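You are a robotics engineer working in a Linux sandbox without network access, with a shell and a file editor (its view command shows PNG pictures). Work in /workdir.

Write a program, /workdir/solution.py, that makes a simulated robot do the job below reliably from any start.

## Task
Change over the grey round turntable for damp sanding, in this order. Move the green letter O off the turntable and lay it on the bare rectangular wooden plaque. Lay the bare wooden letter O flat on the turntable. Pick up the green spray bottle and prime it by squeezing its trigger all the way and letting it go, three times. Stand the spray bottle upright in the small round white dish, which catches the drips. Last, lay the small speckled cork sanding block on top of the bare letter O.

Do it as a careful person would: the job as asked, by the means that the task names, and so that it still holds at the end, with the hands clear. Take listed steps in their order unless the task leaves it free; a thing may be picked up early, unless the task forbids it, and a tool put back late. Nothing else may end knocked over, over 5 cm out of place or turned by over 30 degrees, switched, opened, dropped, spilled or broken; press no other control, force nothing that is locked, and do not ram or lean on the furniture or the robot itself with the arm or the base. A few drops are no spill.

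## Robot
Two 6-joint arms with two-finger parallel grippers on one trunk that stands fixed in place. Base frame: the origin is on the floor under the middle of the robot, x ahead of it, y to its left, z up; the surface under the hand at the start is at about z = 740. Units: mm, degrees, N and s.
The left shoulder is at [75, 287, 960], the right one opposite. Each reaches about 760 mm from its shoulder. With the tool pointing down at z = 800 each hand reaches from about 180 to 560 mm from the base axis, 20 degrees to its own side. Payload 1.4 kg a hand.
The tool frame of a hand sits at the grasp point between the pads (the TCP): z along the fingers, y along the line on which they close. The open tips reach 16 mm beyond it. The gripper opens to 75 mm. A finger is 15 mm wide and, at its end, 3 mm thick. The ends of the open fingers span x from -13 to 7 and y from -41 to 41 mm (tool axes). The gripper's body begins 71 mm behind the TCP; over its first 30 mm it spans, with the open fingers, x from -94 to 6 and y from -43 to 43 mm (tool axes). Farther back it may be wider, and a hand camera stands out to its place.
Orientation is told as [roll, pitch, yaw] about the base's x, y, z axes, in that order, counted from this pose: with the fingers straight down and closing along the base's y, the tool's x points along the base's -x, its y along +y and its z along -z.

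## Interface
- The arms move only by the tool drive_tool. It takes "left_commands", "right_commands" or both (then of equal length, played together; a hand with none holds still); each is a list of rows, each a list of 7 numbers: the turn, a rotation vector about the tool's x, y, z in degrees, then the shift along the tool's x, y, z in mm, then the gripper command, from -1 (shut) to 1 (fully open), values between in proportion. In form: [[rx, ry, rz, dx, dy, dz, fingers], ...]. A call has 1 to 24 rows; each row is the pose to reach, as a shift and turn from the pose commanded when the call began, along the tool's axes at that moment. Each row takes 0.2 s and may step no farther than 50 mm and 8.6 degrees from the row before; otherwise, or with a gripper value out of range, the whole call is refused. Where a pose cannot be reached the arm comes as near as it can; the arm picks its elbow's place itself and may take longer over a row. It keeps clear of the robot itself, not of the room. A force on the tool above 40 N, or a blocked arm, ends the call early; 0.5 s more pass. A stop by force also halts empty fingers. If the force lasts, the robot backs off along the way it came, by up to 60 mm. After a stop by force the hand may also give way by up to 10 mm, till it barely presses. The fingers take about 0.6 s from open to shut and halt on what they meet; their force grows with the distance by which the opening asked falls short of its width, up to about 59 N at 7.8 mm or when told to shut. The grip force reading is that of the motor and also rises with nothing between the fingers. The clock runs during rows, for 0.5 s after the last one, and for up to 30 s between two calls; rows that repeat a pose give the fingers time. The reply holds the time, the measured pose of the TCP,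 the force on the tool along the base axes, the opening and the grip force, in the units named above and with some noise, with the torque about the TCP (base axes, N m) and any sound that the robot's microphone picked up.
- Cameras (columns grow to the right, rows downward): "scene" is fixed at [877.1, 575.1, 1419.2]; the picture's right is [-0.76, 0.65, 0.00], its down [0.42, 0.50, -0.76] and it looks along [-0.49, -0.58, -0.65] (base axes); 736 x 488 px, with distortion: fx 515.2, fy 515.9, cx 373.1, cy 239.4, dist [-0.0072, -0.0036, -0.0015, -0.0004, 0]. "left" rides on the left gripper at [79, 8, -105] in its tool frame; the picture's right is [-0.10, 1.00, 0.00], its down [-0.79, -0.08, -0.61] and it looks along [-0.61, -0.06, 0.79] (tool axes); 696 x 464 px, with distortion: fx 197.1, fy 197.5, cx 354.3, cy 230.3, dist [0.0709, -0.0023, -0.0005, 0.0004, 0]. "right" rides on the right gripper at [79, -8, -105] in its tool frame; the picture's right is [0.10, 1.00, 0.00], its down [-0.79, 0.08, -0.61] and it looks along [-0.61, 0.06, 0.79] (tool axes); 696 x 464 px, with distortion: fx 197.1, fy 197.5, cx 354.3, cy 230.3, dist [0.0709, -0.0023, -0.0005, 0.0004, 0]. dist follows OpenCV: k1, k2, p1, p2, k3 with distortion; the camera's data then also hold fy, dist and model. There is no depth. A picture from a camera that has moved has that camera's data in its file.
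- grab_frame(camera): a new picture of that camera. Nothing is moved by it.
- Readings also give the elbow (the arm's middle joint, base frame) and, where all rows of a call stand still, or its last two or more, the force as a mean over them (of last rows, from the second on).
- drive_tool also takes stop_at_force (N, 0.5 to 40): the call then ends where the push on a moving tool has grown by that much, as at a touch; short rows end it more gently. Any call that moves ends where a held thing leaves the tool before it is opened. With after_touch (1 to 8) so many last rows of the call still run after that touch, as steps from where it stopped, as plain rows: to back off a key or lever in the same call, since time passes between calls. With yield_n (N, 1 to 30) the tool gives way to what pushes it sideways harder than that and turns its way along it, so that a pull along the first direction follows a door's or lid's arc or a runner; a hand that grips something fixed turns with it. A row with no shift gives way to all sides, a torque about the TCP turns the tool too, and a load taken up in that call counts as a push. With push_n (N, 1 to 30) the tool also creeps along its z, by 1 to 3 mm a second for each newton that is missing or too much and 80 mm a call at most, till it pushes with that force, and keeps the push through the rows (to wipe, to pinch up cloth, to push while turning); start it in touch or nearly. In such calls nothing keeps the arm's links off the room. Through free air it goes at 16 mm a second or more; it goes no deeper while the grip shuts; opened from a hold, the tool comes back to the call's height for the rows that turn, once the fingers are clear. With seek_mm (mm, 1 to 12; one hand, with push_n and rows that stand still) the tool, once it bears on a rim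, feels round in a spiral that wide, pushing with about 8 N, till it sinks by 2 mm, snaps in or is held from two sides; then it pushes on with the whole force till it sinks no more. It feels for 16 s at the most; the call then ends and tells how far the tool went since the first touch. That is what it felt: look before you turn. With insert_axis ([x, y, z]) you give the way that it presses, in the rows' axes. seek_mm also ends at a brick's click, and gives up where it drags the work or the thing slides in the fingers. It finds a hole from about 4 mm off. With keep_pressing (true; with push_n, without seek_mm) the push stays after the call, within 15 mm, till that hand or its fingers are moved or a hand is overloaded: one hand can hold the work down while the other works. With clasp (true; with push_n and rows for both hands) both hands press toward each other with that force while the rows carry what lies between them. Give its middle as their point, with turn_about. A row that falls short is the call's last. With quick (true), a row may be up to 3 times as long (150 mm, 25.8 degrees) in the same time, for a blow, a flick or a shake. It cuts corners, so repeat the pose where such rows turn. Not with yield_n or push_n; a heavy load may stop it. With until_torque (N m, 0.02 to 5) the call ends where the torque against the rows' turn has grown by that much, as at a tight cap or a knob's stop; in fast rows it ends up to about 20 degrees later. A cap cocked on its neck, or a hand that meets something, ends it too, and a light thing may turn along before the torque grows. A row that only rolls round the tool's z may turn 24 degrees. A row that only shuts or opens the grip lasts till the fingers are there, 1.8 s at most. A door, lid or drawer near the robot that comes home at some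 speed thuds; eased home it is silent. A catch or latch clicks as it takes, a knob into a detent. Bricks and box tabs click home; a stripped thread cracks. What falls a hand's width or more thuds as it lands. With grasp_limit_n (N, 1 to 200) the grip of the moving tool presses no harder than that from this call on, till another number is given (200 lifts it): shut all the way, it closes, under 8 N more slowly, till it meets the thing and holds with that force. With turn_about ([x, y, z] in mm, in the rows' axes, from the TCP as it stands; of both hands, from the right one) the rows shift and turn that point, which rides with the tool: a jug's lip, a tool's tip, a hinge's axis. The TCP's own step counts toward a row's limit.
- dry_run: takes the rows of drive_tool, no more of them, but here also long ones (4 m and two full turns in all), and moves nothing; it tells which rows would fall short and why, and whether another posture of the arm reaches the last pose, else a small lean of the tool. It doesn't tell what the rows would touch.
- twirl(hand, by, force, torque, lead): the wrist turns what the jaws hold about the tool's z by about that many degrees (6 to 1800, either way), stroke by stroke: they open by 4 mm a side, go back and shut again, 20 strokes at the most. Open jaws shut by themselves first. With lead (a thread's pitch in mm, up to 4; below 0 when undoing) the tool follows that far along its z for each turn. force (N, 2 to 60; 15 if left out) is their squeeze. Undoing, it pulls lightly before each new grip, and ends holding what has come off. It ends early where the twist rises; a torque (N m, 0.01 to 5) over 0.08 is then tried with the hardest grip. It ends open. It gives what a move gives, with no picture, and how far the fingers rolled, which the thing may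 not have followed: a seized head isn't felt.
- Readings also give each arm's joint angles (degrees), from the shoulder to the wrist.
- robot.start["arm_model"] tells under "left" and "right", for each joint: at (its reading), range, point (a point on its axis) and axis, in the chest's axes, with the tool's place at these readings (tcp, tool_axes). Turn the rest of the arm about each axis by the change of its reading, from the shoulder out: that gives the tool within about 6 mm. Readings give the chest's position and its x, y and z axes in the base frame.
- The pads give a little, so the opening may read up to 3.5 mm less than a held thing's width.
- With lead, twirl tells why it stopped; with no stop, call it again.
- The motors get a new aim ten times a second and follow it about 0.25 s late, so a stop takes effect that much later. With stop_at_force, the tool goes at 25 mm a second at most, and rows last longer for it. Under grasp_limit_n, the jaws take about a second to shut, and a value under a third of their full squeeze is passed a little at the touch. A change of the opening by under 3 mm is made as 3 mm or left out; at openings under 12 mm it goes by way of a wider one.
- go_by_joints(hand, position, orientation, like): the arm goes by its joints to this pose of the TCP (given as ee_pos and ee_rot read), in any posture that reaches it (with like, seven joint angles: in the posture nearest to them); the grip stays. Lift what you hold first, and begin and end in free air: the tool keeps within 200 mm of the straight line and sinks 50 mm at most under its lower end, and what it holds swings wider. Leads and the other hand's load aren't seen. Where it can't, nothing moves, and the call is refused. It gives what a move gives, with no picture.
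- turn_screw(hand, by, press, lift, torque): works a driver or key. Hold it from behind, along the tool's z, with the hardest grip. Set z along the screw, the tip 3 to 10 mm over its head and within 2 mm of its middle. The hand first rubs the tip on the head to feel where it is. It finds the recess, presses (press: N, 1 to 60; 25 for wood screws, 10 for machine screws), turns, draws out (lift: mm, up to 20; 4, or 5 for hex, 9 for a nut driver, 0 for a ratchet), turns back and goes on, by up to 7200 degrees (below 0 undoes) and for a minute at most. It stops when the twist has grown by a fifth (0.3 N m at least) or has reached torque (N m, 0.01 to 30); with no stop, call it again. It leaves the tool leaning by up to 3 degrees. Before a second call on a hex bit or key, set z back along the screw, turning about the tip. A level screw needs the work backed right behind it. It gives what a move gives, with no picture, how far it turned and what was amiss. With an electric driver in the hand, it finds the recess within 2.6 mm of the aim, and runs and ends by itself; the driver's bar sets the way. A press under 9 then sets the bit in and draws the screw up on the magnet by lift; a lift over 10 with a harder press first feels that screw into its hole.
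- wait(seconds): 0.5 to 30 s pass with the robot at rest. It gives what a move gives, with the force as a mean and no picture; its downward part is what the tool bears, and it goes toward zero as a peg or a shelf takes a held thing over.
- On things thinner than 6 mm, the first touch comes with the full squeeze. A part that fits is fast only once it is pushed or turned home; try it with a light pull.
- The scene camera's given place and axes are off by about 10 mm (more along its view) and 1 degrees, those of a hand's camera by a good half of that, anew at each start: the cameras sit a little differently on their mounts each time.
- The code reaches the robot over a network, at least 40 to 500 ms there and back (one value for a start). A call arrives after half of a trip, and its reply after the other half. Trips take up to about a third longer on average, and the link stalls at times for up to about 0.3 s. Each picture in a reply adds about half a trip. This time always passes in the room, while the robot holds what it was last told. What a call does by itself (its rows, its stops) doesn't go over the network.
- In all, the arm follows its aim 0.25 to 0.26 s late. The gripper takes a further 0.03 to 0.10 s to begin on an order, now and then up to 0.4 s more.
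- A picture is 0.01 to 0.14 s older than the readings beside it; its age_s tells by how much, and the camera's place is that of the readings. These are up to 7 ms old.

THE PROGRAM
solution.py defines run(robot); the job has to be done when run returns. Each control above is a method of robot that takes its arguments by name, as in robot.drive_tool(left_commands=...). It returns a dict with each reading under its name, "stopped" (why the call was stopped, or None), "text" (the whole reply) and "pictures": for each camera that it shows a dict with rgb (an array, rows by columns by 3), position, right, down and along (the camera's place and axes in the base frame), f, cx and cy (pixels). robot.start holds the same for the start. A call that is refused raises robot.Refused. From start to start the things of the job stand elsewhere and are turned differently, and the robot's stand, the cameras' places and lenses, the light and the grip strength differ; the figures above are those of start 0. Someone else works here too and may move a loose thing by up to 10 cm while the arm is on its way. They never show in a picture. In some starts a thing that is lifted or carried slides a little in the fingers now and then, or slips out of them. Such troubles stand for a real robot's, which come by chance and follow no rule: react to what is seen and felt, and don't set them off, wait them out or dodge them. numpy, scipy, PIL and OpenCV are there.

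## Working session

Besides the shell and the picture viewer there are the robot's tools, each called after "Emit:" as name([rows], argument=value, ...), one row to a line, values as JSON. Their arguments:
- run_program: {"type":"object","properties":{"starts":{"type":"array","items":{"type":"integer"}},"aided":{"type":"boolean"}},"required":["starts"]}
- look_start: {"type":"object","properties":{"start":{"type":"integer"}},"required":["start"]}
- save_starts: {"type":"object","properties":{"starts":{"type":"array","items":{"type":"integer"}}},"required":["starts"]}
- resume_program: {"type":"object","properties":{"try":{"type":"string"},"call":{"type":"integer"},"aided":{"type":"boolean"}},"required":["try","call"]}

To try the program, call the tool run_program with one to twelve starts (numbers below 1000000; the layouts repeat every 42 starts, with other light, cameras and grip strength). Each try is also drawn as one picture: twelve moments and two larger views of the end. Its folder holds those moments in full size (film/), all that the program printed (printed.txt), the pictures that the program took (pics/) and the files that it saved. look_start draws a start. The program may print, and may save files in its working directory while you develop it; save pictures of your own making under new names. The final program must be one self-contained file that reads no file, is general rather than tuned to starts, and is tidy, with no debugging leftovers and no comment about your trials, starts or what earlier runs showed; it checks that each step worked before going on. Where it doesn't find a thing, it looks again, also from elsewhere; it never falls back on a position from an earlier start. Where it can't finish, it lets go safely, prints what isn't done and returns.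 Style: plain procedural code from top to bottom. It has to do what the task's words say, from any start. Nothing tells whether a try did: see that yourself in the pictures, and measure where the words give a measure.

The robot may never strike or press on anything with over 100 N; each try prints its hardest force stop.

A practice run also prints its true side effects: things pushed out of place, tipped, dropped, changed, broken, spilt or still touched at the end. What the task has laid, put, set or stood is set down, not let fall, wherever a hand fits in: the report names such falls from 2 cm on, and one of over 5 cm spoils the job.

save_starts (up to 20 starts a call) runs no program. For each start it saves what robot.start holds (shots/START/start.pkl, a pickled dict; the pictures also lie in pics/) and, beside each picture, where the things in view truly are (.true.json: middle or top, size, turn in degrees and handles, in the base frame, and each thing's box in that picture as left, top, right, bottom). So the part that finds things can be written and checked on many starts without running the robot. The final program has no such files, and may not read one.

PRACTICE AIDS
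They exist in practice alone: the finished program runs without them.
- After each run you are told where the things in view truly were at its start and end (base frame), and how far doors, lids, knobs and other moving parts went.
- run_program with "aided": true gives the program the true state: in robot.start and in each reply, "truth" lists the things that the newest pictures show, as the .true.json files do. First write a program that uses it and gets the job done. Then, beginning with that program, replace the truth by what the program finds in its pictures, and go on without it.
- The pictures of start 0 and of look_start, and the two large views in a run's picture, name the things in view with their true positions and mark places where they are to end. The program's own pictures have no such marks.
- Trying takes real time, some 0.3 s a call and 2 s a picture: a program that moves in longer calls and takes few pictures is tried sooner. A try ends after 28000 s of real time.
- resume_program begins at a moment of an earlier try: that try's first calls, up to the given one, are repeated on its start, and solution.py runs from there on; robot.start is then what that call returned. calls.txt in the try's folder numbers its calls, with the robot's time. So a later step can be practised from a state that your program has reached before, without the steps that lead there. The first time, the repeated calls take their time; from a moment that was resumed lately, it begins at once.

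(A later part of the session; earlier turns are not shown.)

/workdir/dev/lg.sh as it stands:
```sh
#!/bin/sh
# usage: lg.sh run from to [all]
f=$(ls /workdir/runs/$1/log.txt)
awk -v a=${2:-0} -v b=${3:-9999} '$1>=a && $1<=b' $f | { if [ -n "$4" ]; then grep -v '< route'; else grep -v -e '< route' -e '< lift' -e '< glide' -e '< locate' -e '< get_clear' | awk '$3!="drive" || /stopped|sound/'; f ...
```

Emit:
run_program(starts=[3061,3063,3066,3067,3068,3069,3070,3071], aided=true)

```text
start 3061: the program ran to its end; ended at 842 s after 554 calls; force stops 0; side effects: none; picture: runs/058_start3061/film.png
truly, at the start (base frame, mm): ring letter middle [631.0, -230.0, 813.0], turned -129.0 degrees; bare plaque middle [726.0, -80.0, 749.0], turned 137.0 degrees; bare oh letter middle [277.0, -153.0, 755.0], turned -44.0 degrees; banding wheel top top [636.0, -198.0, 798.0], turned -135.0 degrees; water mister middle [595.0, 51.0, 852.0], turned 163.0 degrees; small spray bottle trigger middle [624.0, 42.0, 920.0], turned to -0.0 degrees (shut 0.0, open 20.0); mixing dish middle [738.0, 222.0, 754.0], turned 171.0 degrees; sanding block middle [442.0, -91.0, 755.0], turned -21.0 degrees; mosaic letter middle [171.0, -492.0, 755.0], turned -135.0 degrees; stencilled tee letter middle [258.0, -400.0, 755.0], turned -135.0 degrees; jar lid middle [355.0, -659.0, 819.0], turned 160.0 degrees; tub lid middle [117.0, -667.0, 789.0], turned 171.0 degrees; sage paint jar middle [355.0, -659.0, 782.0], turned 160.0 degrees; filler tub middle [117.0, -667.0, 765.0], turned 171.0 degrees; stencilled serif letter middle [-21.0, -535.0, 755.0], turned -135.0 degrees; grey paintbrush middle [492.0, -567.0, 746.0], turned -57.0 degrees
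truly, at the end (base frame, mm): ring letter middle [737.0, -41.0, 773.0], turned -65.0 degrees; bare plaque middle [729.0, -82.0, 749.0], turned 136.0 degrees; bare oh letter middle [642.0, -201.0, 813.0], turned -84.0 degrees; banding wheel top top [636.0, -198.0, 798.0], turned -82.0 degrees; water mister middle [732.0, 230.0, 861.0], turned -25.0 degrees; small spray bottle trigger middle [705.0, 246.0, 929.0], turned to -0.0 degrees (shut 0.0, open 20.0); mixing dish middle [739.0, 222.0, 754.0], turned 171.0 degrees; sanding block middle [638.0, -202.0, 844.0], turned -175.0 degrees; jar lid middle [355.0, -659.0, 819.0], turned 160.0 degrees; mosaic letter middle [171.0, -492.0, 755.0], turned -135.0 degrees; stencilled tee letter middle [258.0, -400.0, 755.0], turned -135.0 degrees; tub lid middle [117.0, -667.0, 789.0], turned 171.0 degrees; sage paint jar middle [355.0, -659.0, 782.0], turned 160.0 degrees; filler tub middle [117.0, -667.0, 765.0], turned 171.0 degrees; stencilled serif letter middle [-21.0, -535.0, 755.0], turned -135.0 degrees; black paintbrush middle [298.0, -824.0, 829.0], turned -174.0 degrees
truly, parts that move: small spray bottle trigger turns from 0 (shut) to 20 (open) degrees: -0 at the start, -0 to 20 on the way, -0 at the end; banding wheel head turns from 0 (shut) to 360 (open) degrees: 0 at the start, 0 to 53.6 on the way, 53.5 at the end; glue gun trigger turns from 0 (shut) to 22 (open) degrees: -0 at the start, -0 to -0 on the way, -0 at the end
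Trouble: the bottle was toppled for practice
Trouble: the bottle slipped out of the right hand
Trouble: the bottle slipped out of the right hand
Trouble: the bottle slipped out of the right hand
Trouble: the bottle has to be held in another way
The turntable is changed over.

start 3063: the program ran to its end; ended at 632 s after 360 calls; force stops 0; side effects: none; picture: runs/058_start3063/film.png
truly, at the start (base frame, mm): ring letter middle [570.0, 328.0, 813.0], turned -171.0 degrees; bare plaque middle [560.0, 510.0, 749.0], turned 0.0 degrees; bare oh letter middle [561.0, 91.0, 755.0], turned -108.0 degrees; banding wheel top top [590.0, 310.0, 798.0], turned -90.0 degrees; water mister middle [425.0, 335.0, 852.0], turned 176.0 degrees; small spray bottle trigger middle [455.0, 334.0, 920.0], turned to -0.0 degrees (shut 0.0, open 20.0); mixing dish middle [344.0, 523.0, 754.0], turned 163.0 degrees; sanding block middle [291.0, 321.0, 755.0], turned 172.0 degrees; stencilled tee letter middle [465.0, -101.0, 755.0], turned -90.0 degrees; mosaic letter middle [468.0, -227.0, 755.0], turned -90.0 degrees; banding wheel head middle [590.0, 310.0, 792.0], turned to -0.0 degrees (shut 0.0, open 360.0); banding wheel middle [590.0, 310.0, 762.0], turned -90.0 degrees
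truly, at the end (base frame, mm): ring letter middle [560.0, 511.0, 773.0], turned -90.0 degrees; bare plaque middle [561.0, 510.0, 749.0], turned 0.0 degrees; bare oh letter middle [591.0, 311.0, 813.0], turned -112.0 degrees; water mister middle [352.0, 512.0, 861.0], turned 166.0 degrees; small spray bottle trigger middle [380.0, 499.0, 929.0], turned to -0.0 degrees (shut 0.0, open 20.0); mixing dish middle [346.0, 523.0, 754.0], turned 163.0 degrees; sanding block middle [591.0, 312.0, 844.0], turned 67.0 degrees; stencilled serif letter middle [363.0, -393.0, 755.0], turned -90.0 degrees; daisy letter middle [488.0, -526.0, 758.0], turned -90.0 degrees; tub lid middle [554.0, -390.0, 789.0], turned -144.0 degrees; bare aitch letter middle [540.0, 635.0, 755.0], turned -93.0 degrees; filler tub middle [554.0, -390.0, 765.0], turned -144.0 degrees
truly, parts that move: small spray bottle trigger turns from 0 (shut) to 20 (open) degrees: -0 at the start, -0 to 20 on the way, -0 at the end; banding wheel head turns from 0 (shut) to 360 (open) degrees: -0 at the start, -0.6 to 0.3 on the way, -0.3 at the end
Trouble: the bottle was toppled for practice
The turntable is changed over.

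start 3066: the program ran to its end; ended at 641 s after 430 calls; force stops 0; side effects: none; picture: runs/058_start3066/film.png
truly, at the start (base frame, mm): ring letter middle [608.0, -172.0, 813.0], turned 1.0 degrees; bare plaque middle [688.0, -22.0, 749.0], turned -38.0 degrees; bare oh letter middle [337.0, -218.0, 755.0], turned 6.0 degrees; banding wheel top top [601.0, -163.0, 798.0], turned -135.0 degrees; water mister middle [524.0, 80.0, 852.0], turned 149.0 degrees; small spray bottle trigger middle [550.0, 64.0, 920.0], turned to -0.0 degrees (shut 0.0, open 20.0); mixing dish middle [591.0, 282.0, 754.0], turned -137.0 degrees; sanding block middle [311.0, -3.0, 755.0], turned 140.0 degrees; stencilled tee letter middle [222.0, -365.0, 755.0], turned -135.0 degrees; banding wheel head middle [601.0, -163.0, 792.0], turned to 0.0 degrees (shut 0.0, open 360.0); banding wheel middle [601.0, -163.0, 762.0], turned -135.0 degrees; mosaic letter middle [135.0, -457.0, 755.0], turned -135.0 degrees
truly, at the end (base frame, mm): ring letter middle [697.0, 7.0, 773.0], turned -62.0 degrees; bare plaque middle [689.0, -21.0, 749.0], turned -38.0 degrees; bare oh letter middle [602.0, -162.0, 813.0], turned -16.0 degrees; water mister middle [601.0, 282.0, 861.0], turned -180.0 degrees; small spray bottle trigger middle [631.0, 283.0, 930.0], turned to -0.0 degrees (shut 0.0, open 20.0); mixing dish middle [593.0, 282.0, 754.0], turned -136.0 degrees; sanding block middle [602.0, -160.0, 844.0], turned 57.0 degrees; jar lid middle [319.0, -624.0, 819.0], turned 160.0 degrees; sage paint jar middle [319.0, -624.0, 782.0], turned 160.0 degrees; mosaic letter middle [135.0, -457.0, 755.0], turned -135.0 degrees; stencilled tee letter middle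 [222.0, -365.0, 755.0], turned -135.0 degrees; tub lid middle [81.0, -632.0, 789.0], turned 171.0 degrees; filler tub middle [81.0, -632.0, 765.0], turned 171.0 degrees; black paintbrush middle [263.0, -789.0, 829.0], turned -174.0 degrees; grey paintbrush middle [457.0, -532.0, 746.0], turned -57.0 degrees; jar lid middle [114.0, -775.0, 805.0], turned -142.0 degrees
truly, parts that move: small spray bottle trigger turns from 0 (shut) to 20 (open) degrees: -0 at the start, -0 to 20 on the way, -0 at the end; banding wheel head turns from 0 (shut) to 360 (open) degrees: 0 at the start, -10.8 to 0 on the way, -10.8 at the end
Trouble: the bottle was toppled for practice
Trouble: the bottle has to be held in another way
Trouble: the block is not where it was
The turntable is changed over.

start 3067: the program ran to its end; ended at 419 s after 201 calls; force stops 0; side effects: mister tipped; picture: runs/058_start3067/film.png
truly, at the start (base frame, mm): ring letter middle [626.0, 18.0, 813.0], turned -170.0 degrees; bare plaque middle [670.0, 169.0, 749.0], turned 9.0 degrees; bare oh letter middle [507.0, -190.0, 755.0], turned -83.0 degrees; banding wheel top top [640.0, 10.0, 798.0], turned -90.0 degrees; water mister middle [445.0, 97.0, 852.0], turned 96.0 degrees; small spray bottle trigger middle [448.0, 67.0, 920.0], turned to -0.0 degrees (shut 0.0, open 20.0); mixing dish middle [419.0, 363.0, 754.0], turned 143.0 degrees; sanding block middle [293.0, -114.0, 755.0], turned 82.0 degrees; banding wheel head middle [640.0, 10.0, 792.0], turned to -0.0 degrees (shut 0.0, open 360.0); bare aitch letter middle [590.0, 335.0, 755.0], turned -93.0 degrees; stencilled tee letter middle [515.0, -401.0, 755.0], turned -90.0 degrees; banding wheel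 middle [640.0, 10.0, 762.0], turned -90.0 degrees
truly, at the end (base frame, mm): ring letter middle [680.0, 185.0, 773.0], turned -115.0 degrees; bare plaque middle [671.0, 169.0, 749.0], turned 9.0 degrees; bare oh letter middle [643.0, 10.0, 813.0], turned -82.0 degrees; banding wheel top top [640.0, 10.0, 798.0], turned -82.0 degrees; water mister middle [262.0, 72.0, 758.0], turned 102.0 degrees; small spray bottle trigger middle [203.0, 28.0, 744.0], turned to -0.0 degrees (shut 0.0, open 20.0); mixing dish middle [419.0, 363.0, 754.0], turned 143.0 degrees; sanding block middle [293.0, -114.0, 755.0], turned 82.0 degrees; stencilled serif letter middle [413.0, -693.0, 755.0], turned -90.0 degrees; mosaic letter middle [518.0, -527.0, 755.0], turned -90.0 degrees; stencilled tee letter middle [515.0, -401.0, 755.0], turned -90.0 degrees
truly, parts that move: small spray bottle trigger turns from 0 (shut) to 20 (open) degrees: -0 at the start, -0 to -0 on the way, -0 at the end; banding wheel head turns from 0 (shut) to 360 (open) degrees: -0 at the start, -0 to 7.9 on the way, 7.9 at the end; glue gun trigger turns from 0 (shut) to 22 (open) degrees: -0 at the start, -0 to -0 on the way, -0 at the end
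Trouble: the bottle was toppled for practice
Trouble: no grasp of the bottle will do
Trouble: no grasp of the bottle will do
Trouble: no grasp of the bottle will do
Trouble: no grasp of the bottle will do
Trouble: no grasp of the bottle will do
Trouble: no grasp of the bottle will do
Not done: prime the bottle; stand the bottle in the dish; lay the block on the bare O; check that all of it holds

start 3068: the program ran to its end; ended at 439 s after 213 calls; force stops 0; side effects: mister tipped; picture: runs/058_start3068/film.png
truly, at the start (base frame, mm): ring letter middle [584.0, -195.0, 813.0], turned 47.0 degrees; bare plaque middle [657.0, 8.0, 749.0], turned -46.0 degrees; bare oh letter middle [386.0, -273.0, 755.0], turned 77.0 degrees; banding wheel top top [601.0, -163.0, 798.0], turned -135.0 degrees; water mister middle [560.0, 185.0, 852.0], turned -135.0 degrees; small spray bottle trigger middle [581.0, 207.0, 920.0], turned to -0.0 degrees (shut 0.0, open 20.0); mixing dish middle [748.0, 258.0, 754.0], turned -132.0 degrees; sanding block middle [299.0, 29.0, 755.0], turned 20.0 degrees; jar lid middle [319.0, -624.0, 819.0], turned 160.0 degrees; stencilled tee letter middle [222.0, -365.0, 755.0], turned -135.0 degrees; mosaic letter middle [135.0, -457.0, 755.0], turned -135.0 degrees; sage paint jar middle [319.0, -624.0, 782.0], turned 160.0 degrees; tub lid middle [81.0, -632.0, 789.0], turned 171.0 degrees; grey paintbrush middle [457.0, -532.0, 746.0], turned -57.0 degrees; black paintbrush middle [263.0, -789.0, 829.0], turned -174.0 degrees; crumpled glove middle [423.0, -648.0, 746.0]
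truly, at the end (base frame, mm): ring letter middle [668.0, 2.0, 773.0], turned -134.0 degrees; bare plaque middle [658.0, 5.0, 749.0], turned -46.0 degrees; bare oh letter middle [605.0, -165.0, 813.0], turned 83.0 degrees; banding wheel top top [601.0, -163.0, 798.0], turned -133.0 degrees; water mister middle [655.0, 131.0, 775.0], turned -117.0 degrees; small spray bottle trigger middle [729.0, 127.0, 783.0], turned to -0.0 degrees (shut 0.0, open 20.0); mixing dish middle [748.0, 258.0, 754.0], turned -132.0 degrees; sanding block middle [299.0, 29.0, 755.0], turned 20.0 degrees; jar lid middle [319.0, -624.0, 819.0], turned 160.0 degrees; sage paint jar middle [319.0, -624.0, 782.0], turned 160.0 degrees; mosaic letter middle [135.0, -457.0, 755.0], turned -135.0 degrees; stencilled tee letter middle [222.0, -365.0, 755.0], turned -135.0 degrees; tub lid middle [81.0, -632.0, 789.0], turned 171.0 degrees; filler tub middle [81.0, -632.0, 765.0], turned 171.0 degrees; black paintbrush middle [263.0, -789.0, 829.0], turned -174.0 degrees; grey paintbrush middle [457.0, -532.0, 746.0], turned -57.0 degrees
truly, parts that move: small spray bottle trigger turns from 0 (shut) to 20 (open) degrees: -0 at the start, -0 to -0 on the way, -0 at the end; banding wheel head turns from 0 (shut) to 360 (open) degrees: 0 at the start, -0.5 to 2.2 on the way, 2.1 at the end
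Trouble: the bottle was toppled for practice
Trouble: no grasp of the bottle will do
Trouble: no grasp of the bottle will do
Trouble: no grasp of the bottle will do
Trouble: no grasp of the bottle will do
Trouble: no grasp of the bottle will do
Trouble: no grasp of the bottle will do
Not done: prime the bottle; stand the bottle in the dish; lay the block on the bare O; check that all of it holds

start 3069: the program ran to its end; ended at 777 s after 512 calls; force stops 0; side effects: none; picture: runs/058_start3069/film.png
truly, at the start (base frame, mm): ring letter middle [582.0, -170.0, 813.0], turned 100.0 degrees; bare plaque middle [698.0, 8.0, 749.0], turned 134.0 degrees; bare oh letter middle [284.0, -106.0, 755.0], turned -150.0 degrees; banding wheel top top [601.0, -163.0, 798.0], turned -135.0 degrees; water mister middle [487.0, 198.0, 852.0], turned -139.0 degrees; small spray bottle trigger middle [510.0, 218.0, 920.0], turned to -0.0 degrees (shut 0.0, open 20.0); mixing dish middle [691.0, 291.0, 754.0], turned -17.0 degrees; sanding block middle [517.0, 13.0, 755.0], turned 109.0 degrees; jar lid middle [319.0, -624.0, 819.0], turned 160.0 degrees; stencilled tee letter middle [222.0, -365.0, 755.0], turned -135.0 degrees; mosaic letter middle [135.0, -457.0, 755.0], turned -135.0 degrees; sage paint jar middle [319.0, -624.0, 782.0], turned 160.0 degrees; grey paintbrush middle [457.0, -532.0, 746.0], turned -57.0 degrees; crumpled glove middle [423.0, -648.0, 746.0]; black paintbrush middle [262.0, -789.0, 829.0], turned -174.0 degrees; crumpled glove middle [428.0, -718.0, 745.0]
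truly, at the end (base frame, mm): ring letter middle [695.0, 5.0, 773.0], turned 44.0 degrees; bare plaque middle [699.0, 7.0, 749.0], turned 135.0 degrees; bare oh letter middle [604.0, -164.0, 813.0], turned 96.0 degrees; banding wheel top top [601.0, -163.0, 798.0], turned -129.0 degrees; water mister middle [699.0, 288.0, 862.0], turned 177.0 degrees; small spray bottle trigger middle [730.0, 287.0, 929.0], turned to -0.0 degrees (shut 0.0, open 20.0); mixing dish middle [691.0, 290.0, 754.0], turned -17.0 degrees; sanding block middle [608.0, -167.0, 844.0], turned 1.0 degrees; jar lid middle [319.0, -624.0, 819.0], turned 160.0 degrees; sage paint jar middle [319.0, -624.0, 782.0], turned 160.0 degrees; mosaic letter middle [135.0, -457.0, 755.0], turned -135.0 degrees; tub lid middle [81.0, -632.0, 789.0], turned 171.0 degrees; stencilled tee letter middle [222.0, -365.0, 755.0], turned -135.0 degrees; filler tub middle [81.0, -632.0, 765.0], turned 171.0 degrees; black paintbrush middle [262.0, -789.0, 829.0], turned -174.0 degrees; grey paintbrush middle [457.0, -532.0, 746.0], turned -57.0 degrees
truly, parts that move: small spray bottle trigger turns from 0 (shut) to 20 (open) degrees: -0 at the start, -0 to 20 on the way, -0 at the end; banding wheel head turns from 0 (shut) to 360 (open) degrees: -0 at the start, -0.2 to 6.1 on the way, 6.1 at the end; glue gun trigger turns from 0 (shut) to 22 (open) degrees: -0 at the start, -0 to -0 on the way, -0 at the end
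Trouble: the bottle was toppled for practice
Trouble: the bottle has to be held in another way
The turntable is changed over.

start 3070: the program ran to its end; ended at 191 s after 97 calls; force stops 0; side effects: mister tipped; picture: runs/058_start3070/film.png
truly, at the start (base frame, mm): ring letter middle [661.0, -146.0, 813.0], turned -32.0 degrees; bare plaque middle [718.0, 20.0, 749.0], turned -49.0 degrees; bare oh letter middle [416.0, -215.0, 755.0], turned -104.0 degrees; banding wheel top top [636.0, -127.0, 798.0], turned -135.0 degrees; water mister middle [492.0, 164.0, 852.0], turned 146.0 degrees; small spray bottle trigger middle [517.0, 146.0, 920.0], turned to -0.0 degrees (shut 0.0, open 20.0); mixing dish middle [748.0, 313.0, 754.0], turned 11.0 degrees; sanding block middle [395.0, 43.0, 755.0], turned -142.0 degrees; jar lid middle [355.0, -589.0, 819.0], turned 160.0 degrees; mosaic letter middle [170.0, -421.0, 755.0], turned -135.0 degrees; stencilled tee letter middle [257.0, -330.0, 755.0], turned -135.0 degrees; sage paint jar middle [355.0, -589.0, 782.0], turned 160.0 degrees; tub lid middle [117.0, -596.0, 789.0], turned 171.0 degrees; grey paintbrush middle [492.0, -497.0, 746.0], turned -57.0 degrees; black paintbrush middle [298.0, -753.0, 829.0], turned -174.0 degrees; crumpled glove middle [458.0, -613.0, 746.0]
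truly, at the end (base frame, mm): ring letter middle [661.0, -146.0, 813.0], turned -32.0 degrees; bare plaque middle [718.0, 20.0, 749.0], turned -49.0 degrees; bare oh letter middle [416.0, -215.0, 755.0], turned -104.0 degrees; banding wheel top top [636.0, -127.0, 798.0], turned -135.0 degrees; water mister middle [593.0, 305.0, 762.0], turned 140.0 degrees; small spray bottle trigger middle [660.0, 337.0, 756.0], turned to -0.0 degrees (shut 0.0, open 20.0); mixing dish middle [752.0, 312.0, 754.0], turned 8.0 degrees; sanding block middle [395.0, 43.0, 755.0], turned -142.0 degrees; jar lid middle [355.0, -589.0, 819.0], turned 160.0 degrees; tub lid middle [117.0, -596.0, 789.0], turned 171.0 degrees; sage paint jar middle [355.0, -589.0, 782.0], turned 160.0 degrees; mosaic letter middle [170.0, -421.0, 755.0], turned -135.0 degrees; black paintbrush middle [298.0, -753.0, 829.0], turned -174.0 degrees; stencilled tee letter middle [257.0, -330.0, 755.0], turned -135.0 degrees; jar lid middle [149.0, -739.0, 805.0], turned -142.0 degrees; bottle cap middle [207.0, -846.0, 934.0], turned -164.0 degrees
truly, parts that move: small spray bottle trigger turns from 0 (shut) to 20 (open) degrees: -0 at the start, -0 to -0 on the way, -0 at the end; banding wheel head turns from 0 (shut) to 360 (open) degrees: 0 at the start, 0 to 0 on the way, 0 at the end
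Trouble: the bottle was toppled for practice
Trouble: no grasp of the bottle will do
Trouble: no grasp of the bottle will do
Trouble: no grasp of the bottle will do
Trouble: no grasp of the bottle will do
Trouble: no grasp of the bottle will do
Trouble: no grasp of the bottle will do
Not done: lay the green O on the plaque; lay the bare O on the turntable; prime the bottle; stand the bottle in the dish; lay the block on the bare O; check that all of it holds

start 3071: the program ran to its end; ended at 617 s after 337 calls; force stops 0; side effects: none; picture: runs/058_start3071/film.png
truly, at the start (base frame, mm): ring letter middle [622.0, -162.0, 813.0], turned 68.0 degrees; bare plaque middle [687.0, -4.0, 749.0], turned 135.0 degrees; bare oh letter middle [346.0, -259.0, 755.0], turned -128.0 degrees; banding wheel top top [601.0, -163.0, 798.0], turned -135.0 degrees; water mister middle [541.0, 209.0, 852.0], turned -122.0 degrees; small spray bottle trigger middle [557.0, 235.0, 920.0], turned to -0.0 degrees (shut 0.0, open 20.0); mixing dish middle [702.0, 243.0, 754.0], turned -41.0 degrees; sanding block middle [346.0, -54.0, 755.0], turned 144.0 degrees; stencilled tee letter middle [222.0, -365.0, 755.0], turned -135.0 degrees; banding wheel head middle [601.0, -163.0, 792.0], turned to 0.0 degrees (shut 0.0, open 360.0); mosaic letter middle [135.0, -457.0, 755.0], turned -135.0 degrees; banding wheel middle [601.0, -163.0, 762.0], turned -135.0 degrees
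truly, at the end (base frame, mm): ring letter middle [686.0, 0.0, 773.0], turned 46.0 degrees; bare plaque middle [689.0, -5.0, 749.0], turned 136.0 degrees; bare oh letter middle [601.0, -164.0, 813.0], turned -68.0 degrees; water mister middle [712.0, 245.0, 862.0], turned 177.0 degrees; small spray bottle trigger middle [743.0, 245.0, 929.0], turned to -0.0 degrees (shut 0.0, open 20.0); mixing dish middle [704.0, 243.0, 754.0], turned -41.0 degrees; sanding block middle [606.0, -165.0, 844.0], turned -161.0 degrees; jar lid middle [319.0, -624.0, 819.0], turned 160.0 degrees; sage paint jar middle [319.0, -624.0, 782.0], turned 160.0 degrees; mosaic letter middle [135.0, -457.0, 755.0], turned -135.0 degrees; stencilled tee letter middle [222.0, -365.0, 755.0], turned -135.0 degrees; tub lid middle [81.0, -632.0, 789.0], turned 171.0 degrees; filler tub middle [81.0, -632.0, 765.0], turned 171.0 degrees; black paintbrush middle [263.0, -789.0, 829.0], turned -174.0 degrees; grey paintbrush middle [457.0, -532.0, 746.0], turned -57.0 degrees; jar lid middle [114.0, -775.0, 805.0], turned -142.0 degrees
truly, parts that move: small spray bottle trigger turns from 0 (shut) to 20 (open) degrees: -0 at the start, -0 to 20 on the way, -0 at the end; banding wheel head turns from 0 (shut) to 360 (open) degrees: 0 at the start, -0.3 to 1.8 on the way, 1.8 at the end; glue gun trigger turns from 0 (shut) to 22 (open) degrees: -0 at the start, -0 to -0 on the way, -0 at the end
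Trouble: the bottle was toppled for practice
The turntable is changed over.
```

```bash
cd /workdir; W=190 dev/lg.sh 058_start3061 55 560 | grep -v -e "< travel" -e "< home_in" | head -170
```

```text
 57 110.7 look#21 scene bot | tur gre bot bar dis pla blo | (2,0,0) dis(-1,3,-1) bot(1,-1,3 t1/1)
 57 110.7 < pick [left, bottle]
 74 127.0 !! FORCED TOPPLE -1 [(np.float64(-0.5582638565599041), 1), (np.float64(3.222202333995794), -1)]
 76 128.1 look#22 scene bot | tur gre bot bar dis pla blo | JUMP [gre, bot, blo] (2,1,0) gre(2,-2,2) bot(-3,1,-3 t87/88) WHEEL 48.4
 80 139.5 look#23 right bot | tur gre bot bar dis pla blo | (2,-0,1) dis(-1,3,-1) bot(-1,-1,0 t87/87)
 82 141.1 look#24 scene bot | tur gre bot bar dis pla blo | (1,-0,1) dis(0,3,-1) bot(-0,-1,0 t87/87)
 82 141.1 < plan [bottle] cost 0.0 right [473.4 -104.1 774.1] h63 t39 spot False
 90 158.2 look#25 right bot | tur gre bot dis blo | (2,0,0) bot(-1,-1,0 t87/87)
 93 161.8 look#26 right bot | tur bot dis blo | (1,-0,0) dis(-0,3,-1) bot(-1,-0,0 t87/87)
102 176.0 go_by r 0 [491.8 -98.2 835.7] w 0.0 f 39.0 [0.1 -0.5 2.2] stopped (right hand): the held thing left the tool; the commanded pose 
102 176.0 !! lift RuntimeError(the bottle slipped out of the right hand)
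102 176.0 !! pick RuntimeError(the bottle slipped out of the right hand)
104 177.1 look#27 scene bot | tur gre bot bar dis pla blo | JUMP [bot] (2,1,0) blo(6,-3,1) bot(-3,1,-3 t95/95)
109 187.7 look#28 right bot | tur gre bot dis pla | (2,0,1) blo(6,-2,0) dis(-1,3,-1) bot(-1,-1,0 t95/94)
111 189.5 look#29 scene bot | tur gre bot bar dis pla blo | (2,-0,1) blo(4,-2,0) dis(-1,3,-1) bot(-1,-1,0 t95/95)
111 189.5 < plan [bottle] cost 1.6 right [471.1 -115.7 760.7] h60 t19 spot False
116 196.3 look#30 right bot | tur gre bot bar blo | (2,0,1) dis(-1,3,-1) bot(-1,-1,0 t95/95)
119 200.9 look#31 right bot | tur bot blo | JUMP [tur] (2,0,0) dis(-1,3,-0) tur(13,8,-0) bot(-2,-1,0 t95/95)
123 204.9 look#32 right bot | tur gre bot blo | (2,1,0) tur(13,6,-0) bot(-2,-1,0 t95/95)
129 214.6 look#33 scene bot | tur gre bot bar dis pla blo | JUMP [tur, bot] (2,0,0) dis(-1,3,-0) tur(0,3,-0) bot(-1,-0,0 t80/80)
129 214.6 < pick [right, bottle]
134 225.6 look#34 scene bot | tur gre bot bar dis pla blo | (2,0,0) dis(-1,3,-0) tur(0,3,-0) bot(-0,-2,4 t0/1)
136 227.2 look#35 scene | tur gre bot bar dis pla blo | (2,0,0) dis(-1,3,-0) tur(0,3,-0) bot(-1,-1,3 t0/1)
139 230.1 look#36 scene bot | tur gre bot bar dis pla blo | (2,0,0) dis(-1,3,-0) tur(0,4,-0) bot(-0,-1,3 t0/1)
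146 240.7 look#37 right bot | tur gre bot bar dis pla blo | (2,0,0)
146 240.7 < set_down [right, bottle] True
149 243.8 look#38 scene bot | tur gre bot bar dis pla blo | (2,1,0)
151 245.4 look#39 scene pla gre | tur gre bot bar dis pla blo | (2,1,0)
151 245.4 < plan [green O] cost 42.3 right [609.9 -210.1 827.3] h62 t56 spot False
151 245.4 < plan [green O] cost 34.0 right [643.4 -189.5 826.7] h8 t60 spot False
153 254.1 look#40 scene bot | tur gre bot bar dis pla blo | (2,1,0)
153 254.1 < plan [bottle] cost 7.9 right [483.5 5.3 953.4] h62 t45 spot False
159 265.3 look#41 right bot | bot dis pla | (2,1,0)
162 268.8 look#42 right bot | bot dis pla | (2,1,0)
167 277.4 look#43 scene bot | tur gre bot bar dis pla blo | JUMP [bot] (2,0,0) dis(-1,3,-0) tur(0,3,0) bot(1,-3,6 t3/2)
167 277.4 < pick [right, bottle]
171 285.2 look#44 scene bot | tur gre bot bar dis pla blo | JUMP [bot] (2,0,0) dis(-1,3,-0) tur(0,3,0) bot(3,-3,3 t3/3)
173 286.8 look#45 scene | tur gre bot bar dis pla blo | (2,0,0) dis(-1,3,-0) tur(0,3,0) bot(3,-3,3 t3/3)
176 289.6 look#46 scene bot | tur gre bot bar dis pla | (2,0,0) bot(3,-4,4 t3/3)
184 300.6 look#47 right bot? | tur gre dis pla | (3,1,0) bot(19,-0,0)
184 300.6 < set_down [right, bottle] True
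186 304.6 look#48 scene bot | tur gre bot bar dis pla | JUMP [bot] (3,0,0)
186 304.6 < plan [green O] cost 33.7 right [643.9 -189.3 826.6] h9 t60 spot False
191 315.4 look#49 right gre | tur gre dis pla | (3,0,0)
194 318.9 look#50 right gre | tur gre | (3,0,0) tur(1,3,0)
200 328.6 look#51 right gre | tur gre | (3,-0,0) gre(1,0,-0 t2/2) dis(-1,3,-0) tur(1,4,1)
200 328.6 < pick [right, green O]
204 335.0 look#52 right gre pla | gre pla | (3,1,0) gre(-0,1,0 t1/2)
206 337.4 look#53 scene pla | tur gre bot bar dis pla blo | (3,1,0) gre(-0,1,0 t1/2)
209 340.6 look#54 right gre pla | gre pla | (3,-1,0) gre(1,-0,-1 t1/1) dis(-1,4,-0) tur(1,4,0)
216 351.6 look#55 right gre | gre | (3,-1,0) dis(-1,4,-0) tur(1,4,0)
216 351.6 < set_down [right, green O, plaque] True
218 354.1 look#56 scene pla gre | tur gre bot bar dis pla blo | (3,0,0)
218 354.1 < best_push [green O, plaque] gain 21 left [672.8 4.9 779.3] h-32 t56 seat [52. -32.8] -> [22.6 -38.4]
228 379.1 look#57 left gre | gre bot dis pla | (3,1,0)
237 394.3 look#58 left gre | tur gre bot pla | (2,0,0) dis(-1,3,-0) bot(3,-1,1)
239 396.3 look#59 scene pla gre | tur gre bot bar dis pla blo | (3,1,0) bot(2,-2,1)
239 396.3 < push_on [green O, plaque] seat [22.2 -34.7]
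241 397.9 look#60 scene tur bar | tur gre bot bar dis pla blo | (3,1,0) bot(2,-2,1)
241 397.9 < plan [bare O] cost 1.5 right [303.4 -173.6 764.8] h47 t42 spot False
249 417.2 look#61 right bar | tur bar dis blo | (2,1,0) bot(2,-2,1)
252 421.4 look#62 right bar | tur bar dis blo | (2,1,0) bot(2,-2,0)
257 430.3 look#63 right bar | tur bar dis blo | (2,1,0) bar(-1,-1,1 t1/1) bot(2,-2,0)
257 430.3 < pick [right, bare O]
262 440.7 look#64 right bar tur? | bar dis | (2,1,0) bar(-0,-10,-8 t1/2) bot(2,-2,0)
264 442.6 look#65 scene tur | tur gre bot bar dis pla blo | (3,1,0) bar(0,1,-3 t1/1)
267 445.4 look#66 right bar tur? | bar dis | (2,1,0) bar(-2,2,-8 t1/1) bot(2,-2,0)
274 455.1 look#67 right bar? | dis | (2,1,0) bar(-3,4,0) bot(2,-2,0) WHEEL 53.4
274 455.1 < set_down [right, bare O, turntable] True
276 458.3 look#68 scene tur bar | tur gre bot bar dis pla blo | (3,1,0)
278 460.0 look#69 scene dis bot | tur gre bot bar dis pla blo | (3,1,0)
278 460.0 < plan [bottle] cost 9.2 right [573. -357.8 953.1] h0 t45 spot False
283 467.4 look#70 right bot | tur gre bot bar dis | (3,1,0) bot(6,-0,0)
286 471.4 look#71 right bot | tur gre bot bar dis | (3,2,0) bot(5,-0,0)
290 479.2 go_by r 0 [595.4 -354.7 986.7] w 0.0 f 36.3 [-0.8 0. -0.8] stopped (right hand): the held thing left the tool; the commanded pose 
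290 479.2 !! lift RuntimeError(the bottle slipped out of the right hand)
290 479.2 !! pick RuntimeError(the bottle slipped out of the right hand)
292 480.3 look#72 scene bot | tur gre bot bar dis pla | JUMP [bot] (3,2,0)
294 482.6 look#73 scene dis bot | tur gre bot bar dis pla | (3,2,0)
294 482.6 < plan [bottle] cost 12.7 right [574.6 -356.9 948.8] h-0 t70 spot False
299 492.0 look#74 right bot | tur gre bot bar | (3,2,0) bot(2,-3,1)
302 497.1 look#75 right bot | tur gre bot bar | (3,2,0) bot(2,-2,1)
307 507.4 go_by r 0 [593.2 -354.7 987.1] w 0.0 f 31.5 [1.9 -0.3 0.7] stopped (right hand): the held thing left the tool; the commanded pose 
307 507.4 !! lift RuntimeError(the bottle slipped out of the right hand)
307 507.4 !! pick RuntimeError(the bottle slipped out of the right hand)
309 508.5 look#76 scene bot | tur gre bot bar dis pla blo | JUMP [bot] (3,1,0)
311 510.3 look#77 scene dis bot | tur gre bot bar dis pla blo | (3,1,0)
311 510.3 < plan [bottle] cost 15.0 right [552.6 -354.8 953.8] h-4 t35 spot False
316 521.0 look#78 right bot | tur gre bot bar dis | (3,2,0)
319 524.9 look#79 right bot | tur gre bot bar dis | (3,2,0)
325 534.0 look#80 scene bot | tur gre bot bar dis pla | (3,2,0) bot(2,-3,2 t2/2)
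325 534.0 < pick [right, bottle]
329 540.8 look#81 scene bot | tur gre bot bar dis pla blo | (2,2,0) bot(-0,0,1 t1/1)
334 551.9 look#82 left bot | bot bar | (2,2,0) bot(-1,-1,3 t1/1)
337 555.4 look#83 left bot | bot bar | (2,2,0) bot(-1,-0,3 t1/1)
341 558.8 look#84 left bot | bot bar | (3,2,0) bot(0,0,4 t1/1)
345 567.3 < squeeze_trigger [left] True
349 573.4 < squeeze_trigger [left] True
353 579.0 < squeeze_trigger [left] True
356 582.5 look#85 left bot | bot bar | (3,2,0) bot(0,0,4 t2/1)
356 582.5 < set_down [right, bottle, dish] False
363 596.9 look#86 scene bot | tur gre bot bar dis pla blo | (3,2,0) bot(0,-1,3 t1/0)
365 598.5 look#87 scene | tur gre bot bar dis pla blo | (3,2,0) bot(0,-2,3 t1/0)
368 601.4 look#88 scene bot | tur gre bot bar dis pla blo | (3,2,0) bot(0,-2,3 t1/1)
375 611.5 look#89 right bot | tur gre bot bar dis pla | (3,2,0)
375 611.5 < set_down [right, bottle] True
378 614.1 look#90 scene bot | tur gre bot bar dis pla blo | (2,2,0)
380 615.7 look#91 scene dis bot | tur gre bot bar dis pla blo | (2,2,0)
380 615.7 < plan [bottle] cost 11.6 right [472.7 -68.5 954.5] h32 t25 spot [270. -150. 740.]
385 622.1 look#92 right bot | tur gre bot bar dis pla | (2,2,0)
389 626.3 look#93 right bot | tur gre bot bar dis pla | (2,2,0)
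394 634.4 look#94 scene bot | tur gre bot bar dis pla blo | (2,2,0) bot(-0,-1,2 t2/2)
394 634.4 < pick [right, bottle]
398 640.5 look#95 scene bot | tur gre bot bar dis pla blo | (2,2,0) bot(-2,-3,1 t1/1)
400 642.1 look#96 scene | tur gre bot bar dis pla blo | (2,2,0) bot(-1,-3,1 t1/1)
403 645.1 look#97 scene bot | tur gre bot bar dis pla blo | (2,2,0) bot(-2,-3,1 t0/0)
410 655.3 look#98 right bot | gre bot bar dis pla blo | (3,2,0)
410 655.3 < set_down [right, bottle] True
412 657.4 look#99 scene bot | tur gre bot bar dis pla blo | (3,2,0)
412 657.4 < plan [bottle] cost 2.6 left [264.8 -159.2 948.1] h-118 t75 spot False
422 677.3 look#100 left bot | bot | (3,2,0)
425 680.9 look#101 left bot | bot | (3,2,0)
432 692.6 look#102 scene bot | tur gre bot bar dis pla blo | (2,2,0) bot(-2,-2,1 t4/4)
432 692.6 < pick [left, bottle]
472 725.2 look#103 scene bot dis | tur gre bot bar dis pla blo | (2,2,0) bot(-1,3,1 t1/1)
474 726.9 look#104 scene dis | tur gre bot bar dis pla blo | (2,2,0) bot(-1,2,1 t1/1)
477 735.0 < watch_bottle [right]
483 739.3 look#105 scene bot dis | tur gre bot bar dis pla blo | (2,2,0) bot(-2,1,3 t1/0)
485 741.2 look#106 right bot dis | tur gre bot bar dis pla | (2,2,0) bot(-1,0,2 t1/1)
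490 745.7 look#107 scene bot dis | tur gre bot bar dis pla blo | (2,2,0) bot(-2,1,3 t1/0)
492 747.6 look#108 right bot dis | tur gre bot bar dis pla | (2,2,0) bot(-1,1,3 t0/0)
498 753.8 look#109 right bot dis | tur gre bot bar dis pla | (2,2,0) bot(-1,0,1 t1/1)
503 760.5 look#110 left bot | bot | (2,2,0) bot(-0,-0,1 t3/2)
503 760.5 < set_down [left, bottle, dish] True
506 763.1 look#111 scene dis bot | tur gre bot bar dis pla blo | (2,1,0) bot(-1,3,2 t3/2)
508 764.5 look#112 scene bar blo | tur gre bot bar dis pla blo | (2,1,0) bot(-1,3,2 t3/1)
508 764.5 < plan [block] cost 0.1 right [376. -138.7 765.2] h89 t42 spot False
516 781.5 look#113 right blo | gre bot blo | (2,2,0) bot(-1,1,3 t3/2)
519 784.4 look#114 right blo | gre blo | (2,2,0) bot(-1,1,3 t3/2)
524 795.9 look#115 right blo | gre blo | JUMP [blo] (2,2,0) blo(-0,-3,0 t4/4) bot(-1,1,3 t3/2)
524 795.9 < pick [right, block]
528 805.3 look#116 right blo bar | tur gre bar blo | (3,2,0) blo(0,-1,0 t0/0) bot(-1,1,3 t3/2)
530 810.5 look#117 scene bar | tur gre bot bar dis pla blo | (3,2,0) blo(0,-1,-0 t0/0) bot(-2,1,3 t3/2)
533 814.1 look#118 right blo bar | tur gre bot bar blo | (3,2,0) blo(0,-1,0 t0/0) bot(-2,1,3 t3/2)
541 825.2 look#119 right blo | tur gre bot bar pla blo | (3,2,0) bot(-2,1,3 t3/2)
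541 825.2 < set_down [right, block, bare O] True
543 827.4 look#120 scene bar blo | tur gre bot bar dis pla blo | (3,2,-0) bot(-2,1,3 t3/2)
548 837.6 look#121 scene pla gre | tur gre bot bar dis pla blo | (3,2,-0) bot(-2,1,3 t3/2)
550 839.1 look#122 scene tur bar | tur gre bot bar dis pla blo | (3,2,-0) bot(-2,1,3 t3/2)
552 840.5 look#123 scene dis bot | tur gre bot bar dis pla blo | (3,2,-0) bot(-2,2,3 t3/2)
554 842.0 look#124 scene bar blo | tur gre bot bar dis pla blo | (2,2,-0) bot(-2,2,3 t3/2)
```

View /workdir/runs/058_start3061/film.png

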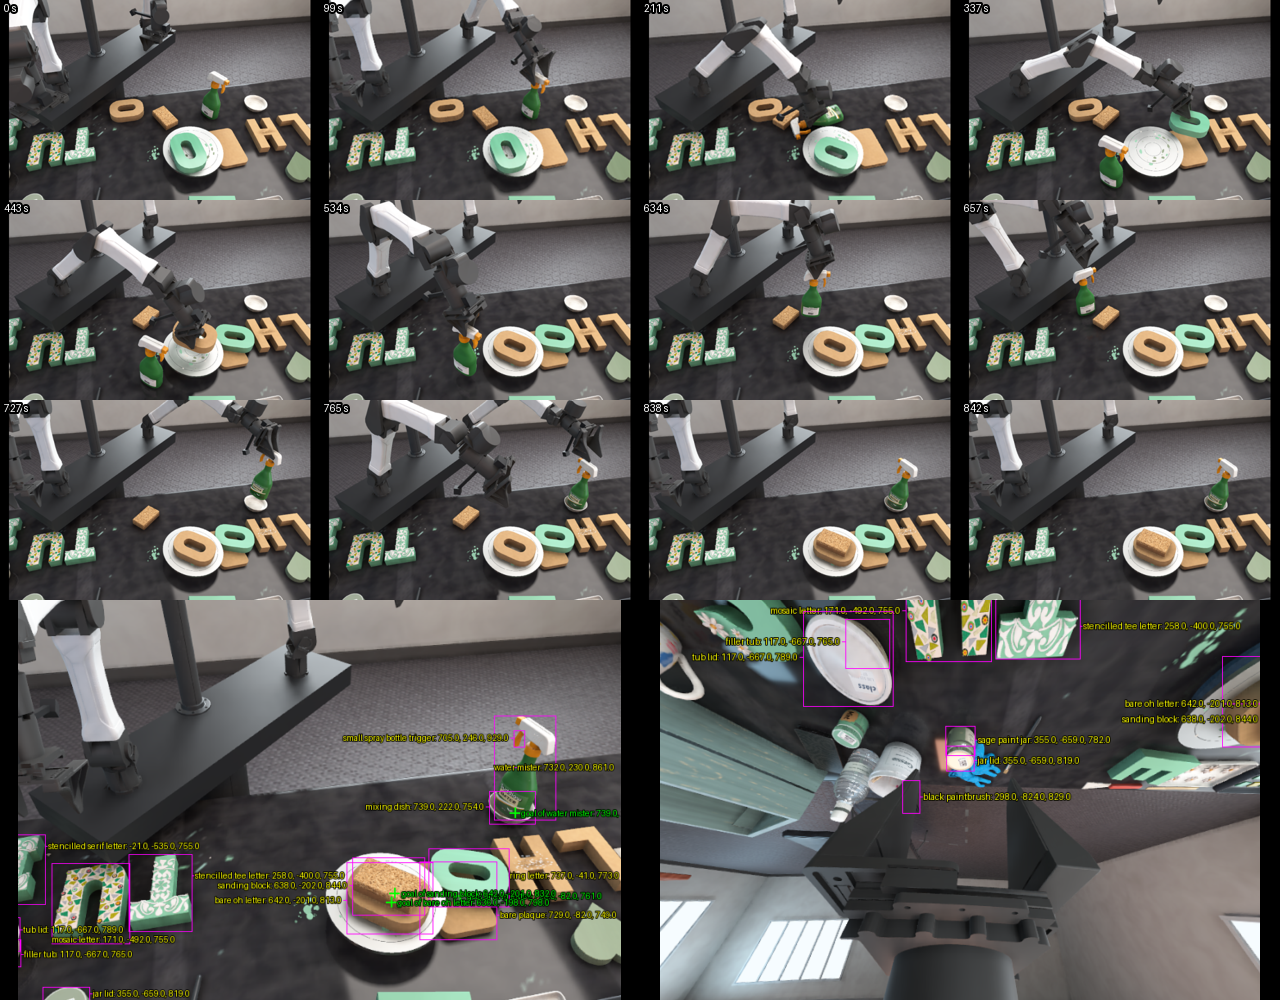

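```bash
cd /workdir; for r in "93 103" "286 291" "302 308" "319 326"; do W=230 dev/lg.sh 058_start3061 $r all; echo; done; sed -n '286,291p;303,308p' runs/058_start3061/calls.txt | cut -c1-250
```

```text
 93 161.8 look#26 right bot | tur bot dis blo | (1,-0,0) dis(-0,3,-1) bot(-1,-0,0 t87/87)
 94 166.1 drive r 1 [459.7 -130.2 800.4] w 52.0 f 0.1 [6.6 0.1 -0.9] 
 94 166.1 < glide [right] miss [1.2 0. -0.9] 0.2deg
 94 166.1 < home_in [right] miss [1.2 0. -0.9] 0.2deg
 95 169.1 drive r 12 [470. -105.3 765.2] w 52.0 f 0.1 [-4.5 -1.8 1. ] 
 95 169.1 < glide [right] miss [-1.6 0.4 -0.4] 0.3deg
 96 170.8 drive r 2 [470.7 -105.4 764.5] w 31.1 f 56.1 [-5.3 -1.8 0.7] 
102 176.0 go_by r 0 [491.8 -98.2 835.7] w 0.0 f 39.0 [0.1 -0.5 2.2] stopped (right hand): the held thing left the tool; the commanded pose 
102 176.0 !! lift RuntimeError(the bottle slipped out of the right hand)
102 176.0 !! pick RuntimeError(the bottle slipped out of the right hand)
102 176.0 < get_clear []

286 471.4 look#71 right bot | tur gre bot bar dis | (3,2,0) bot(5,-0,0)
286 471.4 < home_in [right] miss [-0.5 -1.6 -2.4] 0.6deg
287 475.7 drive r 12 [580.3 -353.3 941.5] w 69.6 f 0.1 [-2.3 -0.5 -0.5] 
287 475.7 < glide [right] miss [2.2 -0.2 0.2] 0.4deg
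288 477.1 drive r 2 [580.5 -353.2 941. ] w 23.8 f 56.0 [-6.1 0.5 0.1] 
290 479.2 go_by r 0 [595.4 -354.7 986.7] w 0.0 f 36.3 [-0.8 0. -0.8] stopped (right hand): the held thing left the tool; the commanded pose 
290 479.2 !! lift RuntimeError(the bottle slipped out of the right hand)
290 479.2 !! pick RuntimeError(the bottle slipped out of the right hand)
290 479.2 < get_clear []

302 497.1 look#75 right bot | tur gre bot bar | (3,2,0) bot(2,-2,1)
303 500.9 drive r 1 [539. -353.7 950.3] w 70.1 f 0.1 [3.4 -0.1 -1.6] 
303 500.9 < glide [right] miss [0.9 0.4 0.6] 0.2deg
303 500.9 < home_in [right] miss [0.9 0.4 0.6] 0.2deg
304 503.9 drive r 12 [580.5 -352.9 932.5] w 70.1 f 0.0 [-3.6 -0.7 0.2] 
304 503.9 < glide [right] miss [-0.4 1.5 -2. ] 0.5deg
305 505.2 drive r 2 [580.9 -352.8 933.2] w 23.8 f 56.1 [-2.5 -0.5 0.3] 
307 507.4 go_by r 0 [593.2 -354.7 987.1] w 0.0 f 31.5 [1.9 -0.3 0.7] stopped (right hand): the held thing left the tool; the commanded pose 
307 507.4 !! lift RuntimeError(the bottle slipped out of the right hand)
307 507.4 !! pick RuntimeError(the bottle slipped out of the right hand)
307 507.4 < get_clear []

319 524.9 look#79 right bot | tur gre bot bar dis | (3,2,0)
319 524.9 < home_in [right] miss [-1.6 0.1 -2.3] 0.2deg
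320 528.4 drive r 12 [554.6 -349.2 941.1] w 69.5 f 0.1 [-5. 0.4 -1. ] 
320 528.4 < glide [right] miss [1. 1.1 -3.5] 0.6deg
321 529.2 drive r 1 [555.7 -351.4 942.3] w 69.5 f 0.0 [6. 0. 0.2] 
321 529.2 < glide [right] miss [2. -1.1 -2.1] 0.3deg
322 530.6 drive r 2 [555.7 -351.6 942.2] w 23.9 f 56.2 [3.4 -0.8 -0.3] 
323 533.0 drive r 9 [549.8 -351.6 988.5] w 23.8 f 56.4 [-9.7 1. -9.9] 
323 533.0 < lift [right]
325 534.0 look#80 scene bot | tur gre bot bar dis pla | (3,2,0) bot(2,-3,2 t2/2)
325 534.0 < pick [right, bottle]

286 471.5 s grab_frame
287 475.7 s drive_tool
288 477.1 s drive_tool
289 477.9 s go_by_joints
290 479.2 s go_by_joints
291 480.3 s wait
303 500.9 s drive_tool
304 503.9 s drive_tool
305 505.2 s drive_tool
306 506.1 s go_by_joints
307 507.4 s go_by_joints
308 508.5 s wait
```

```bash
cd /workdir; python dev/mont.py 2>&1 | head -3; cat dev/mont.py; cat dev/t53.py; ls runs/058_start3067 runs/058_start3067/film
```

```text
import cv2, numpy as np
def montage(ims, cols=2, out='/tmp/a.png', size=(696,464), gamma=1.0, labels=None):
    ims=[cv2.resize(np.ascontiguousarray(i),size,interpolation=cv2.INTER_CUBIC if i.shape[1]<size[0] else cv2.INTER_AREA) for i in ims]
    if gamma!=1: ims=[(255*(i/255.)**gamma).astype('uint8') for i in ims]
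    if labels:
        for i,l in zip(ims,labels): cv2.putText(i,str(l),(5,18),0,0.55,(255,255,0),2)
    while len(ims)%cols: ims.append(ims[0]*0)
    m=np.vstack([np.hstack(ims[k:k+cols]) for k in range(0,len(ims),cols)])
    cv2.imwrite(out,m[...,::-1])
import sys; sys.path.insert(0,'dev')
from load import *
cases=pickle.load(open('dev/w/fallen.pkl','rb'))[int(sys.argv[1])::2]
G=GRASPS['neck'][0]
tab=[]
for n,w in cases:
    T=thing_pose(w,'bottle'); neck=apply(T,np.array([[0,0,148.]]))[0]
    tk=[posture_cost(w,h,T@G,52,obstacles(w,'bottle')).min() for h in SIDE]
    free=[max(readings_for(w['belief'],h,T@G)[1]) for h in SIDE]
    t=time.time(); c=plan(w,'bottle',cheapest_laying(w,'bottle',free_spots(w,'bottle')))[0]
    tab.append((min(tk),max(free),c))
    h='left' if neck[1]>0 else 'right'; d=neck[:2]-[60,300*SIDE[h]]
    rel=(np.degrees(np.arctan2(T[1,2],T[0,2])-np.arctan2(d[1],d[0]))+180)%360-180
    if c>30: print(n,'neck',neck[:2].round(),'dist %.0f rel %.0f'%(norm(d),rel),'take %.0f margin %.0f total %.0f'%tab[-1],'off %.0f'%charted(w['off table'],neck),'%.1fs'%(time.time()-t))
tab=np.array(tab); print(len(tab),'reach',(tab[:,1]>2).sum(),'take',(tab[:,0]<40).sum(),'total',(tab[:,2]<60).sum())
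runs/058_start3067:
calls.txt
film
film.png
log.txt
pics
printed.txt
snaps.pkl
solution.py

runs/058_start3067/film:
00_0s.png
01_31s.png
02_76s.png
03_103s.png
04_131s.png
05_158s.png
06_211s.png
07_252s.png
08_308s.png
09_346s.png
10_385s.png
11_419s.png
```

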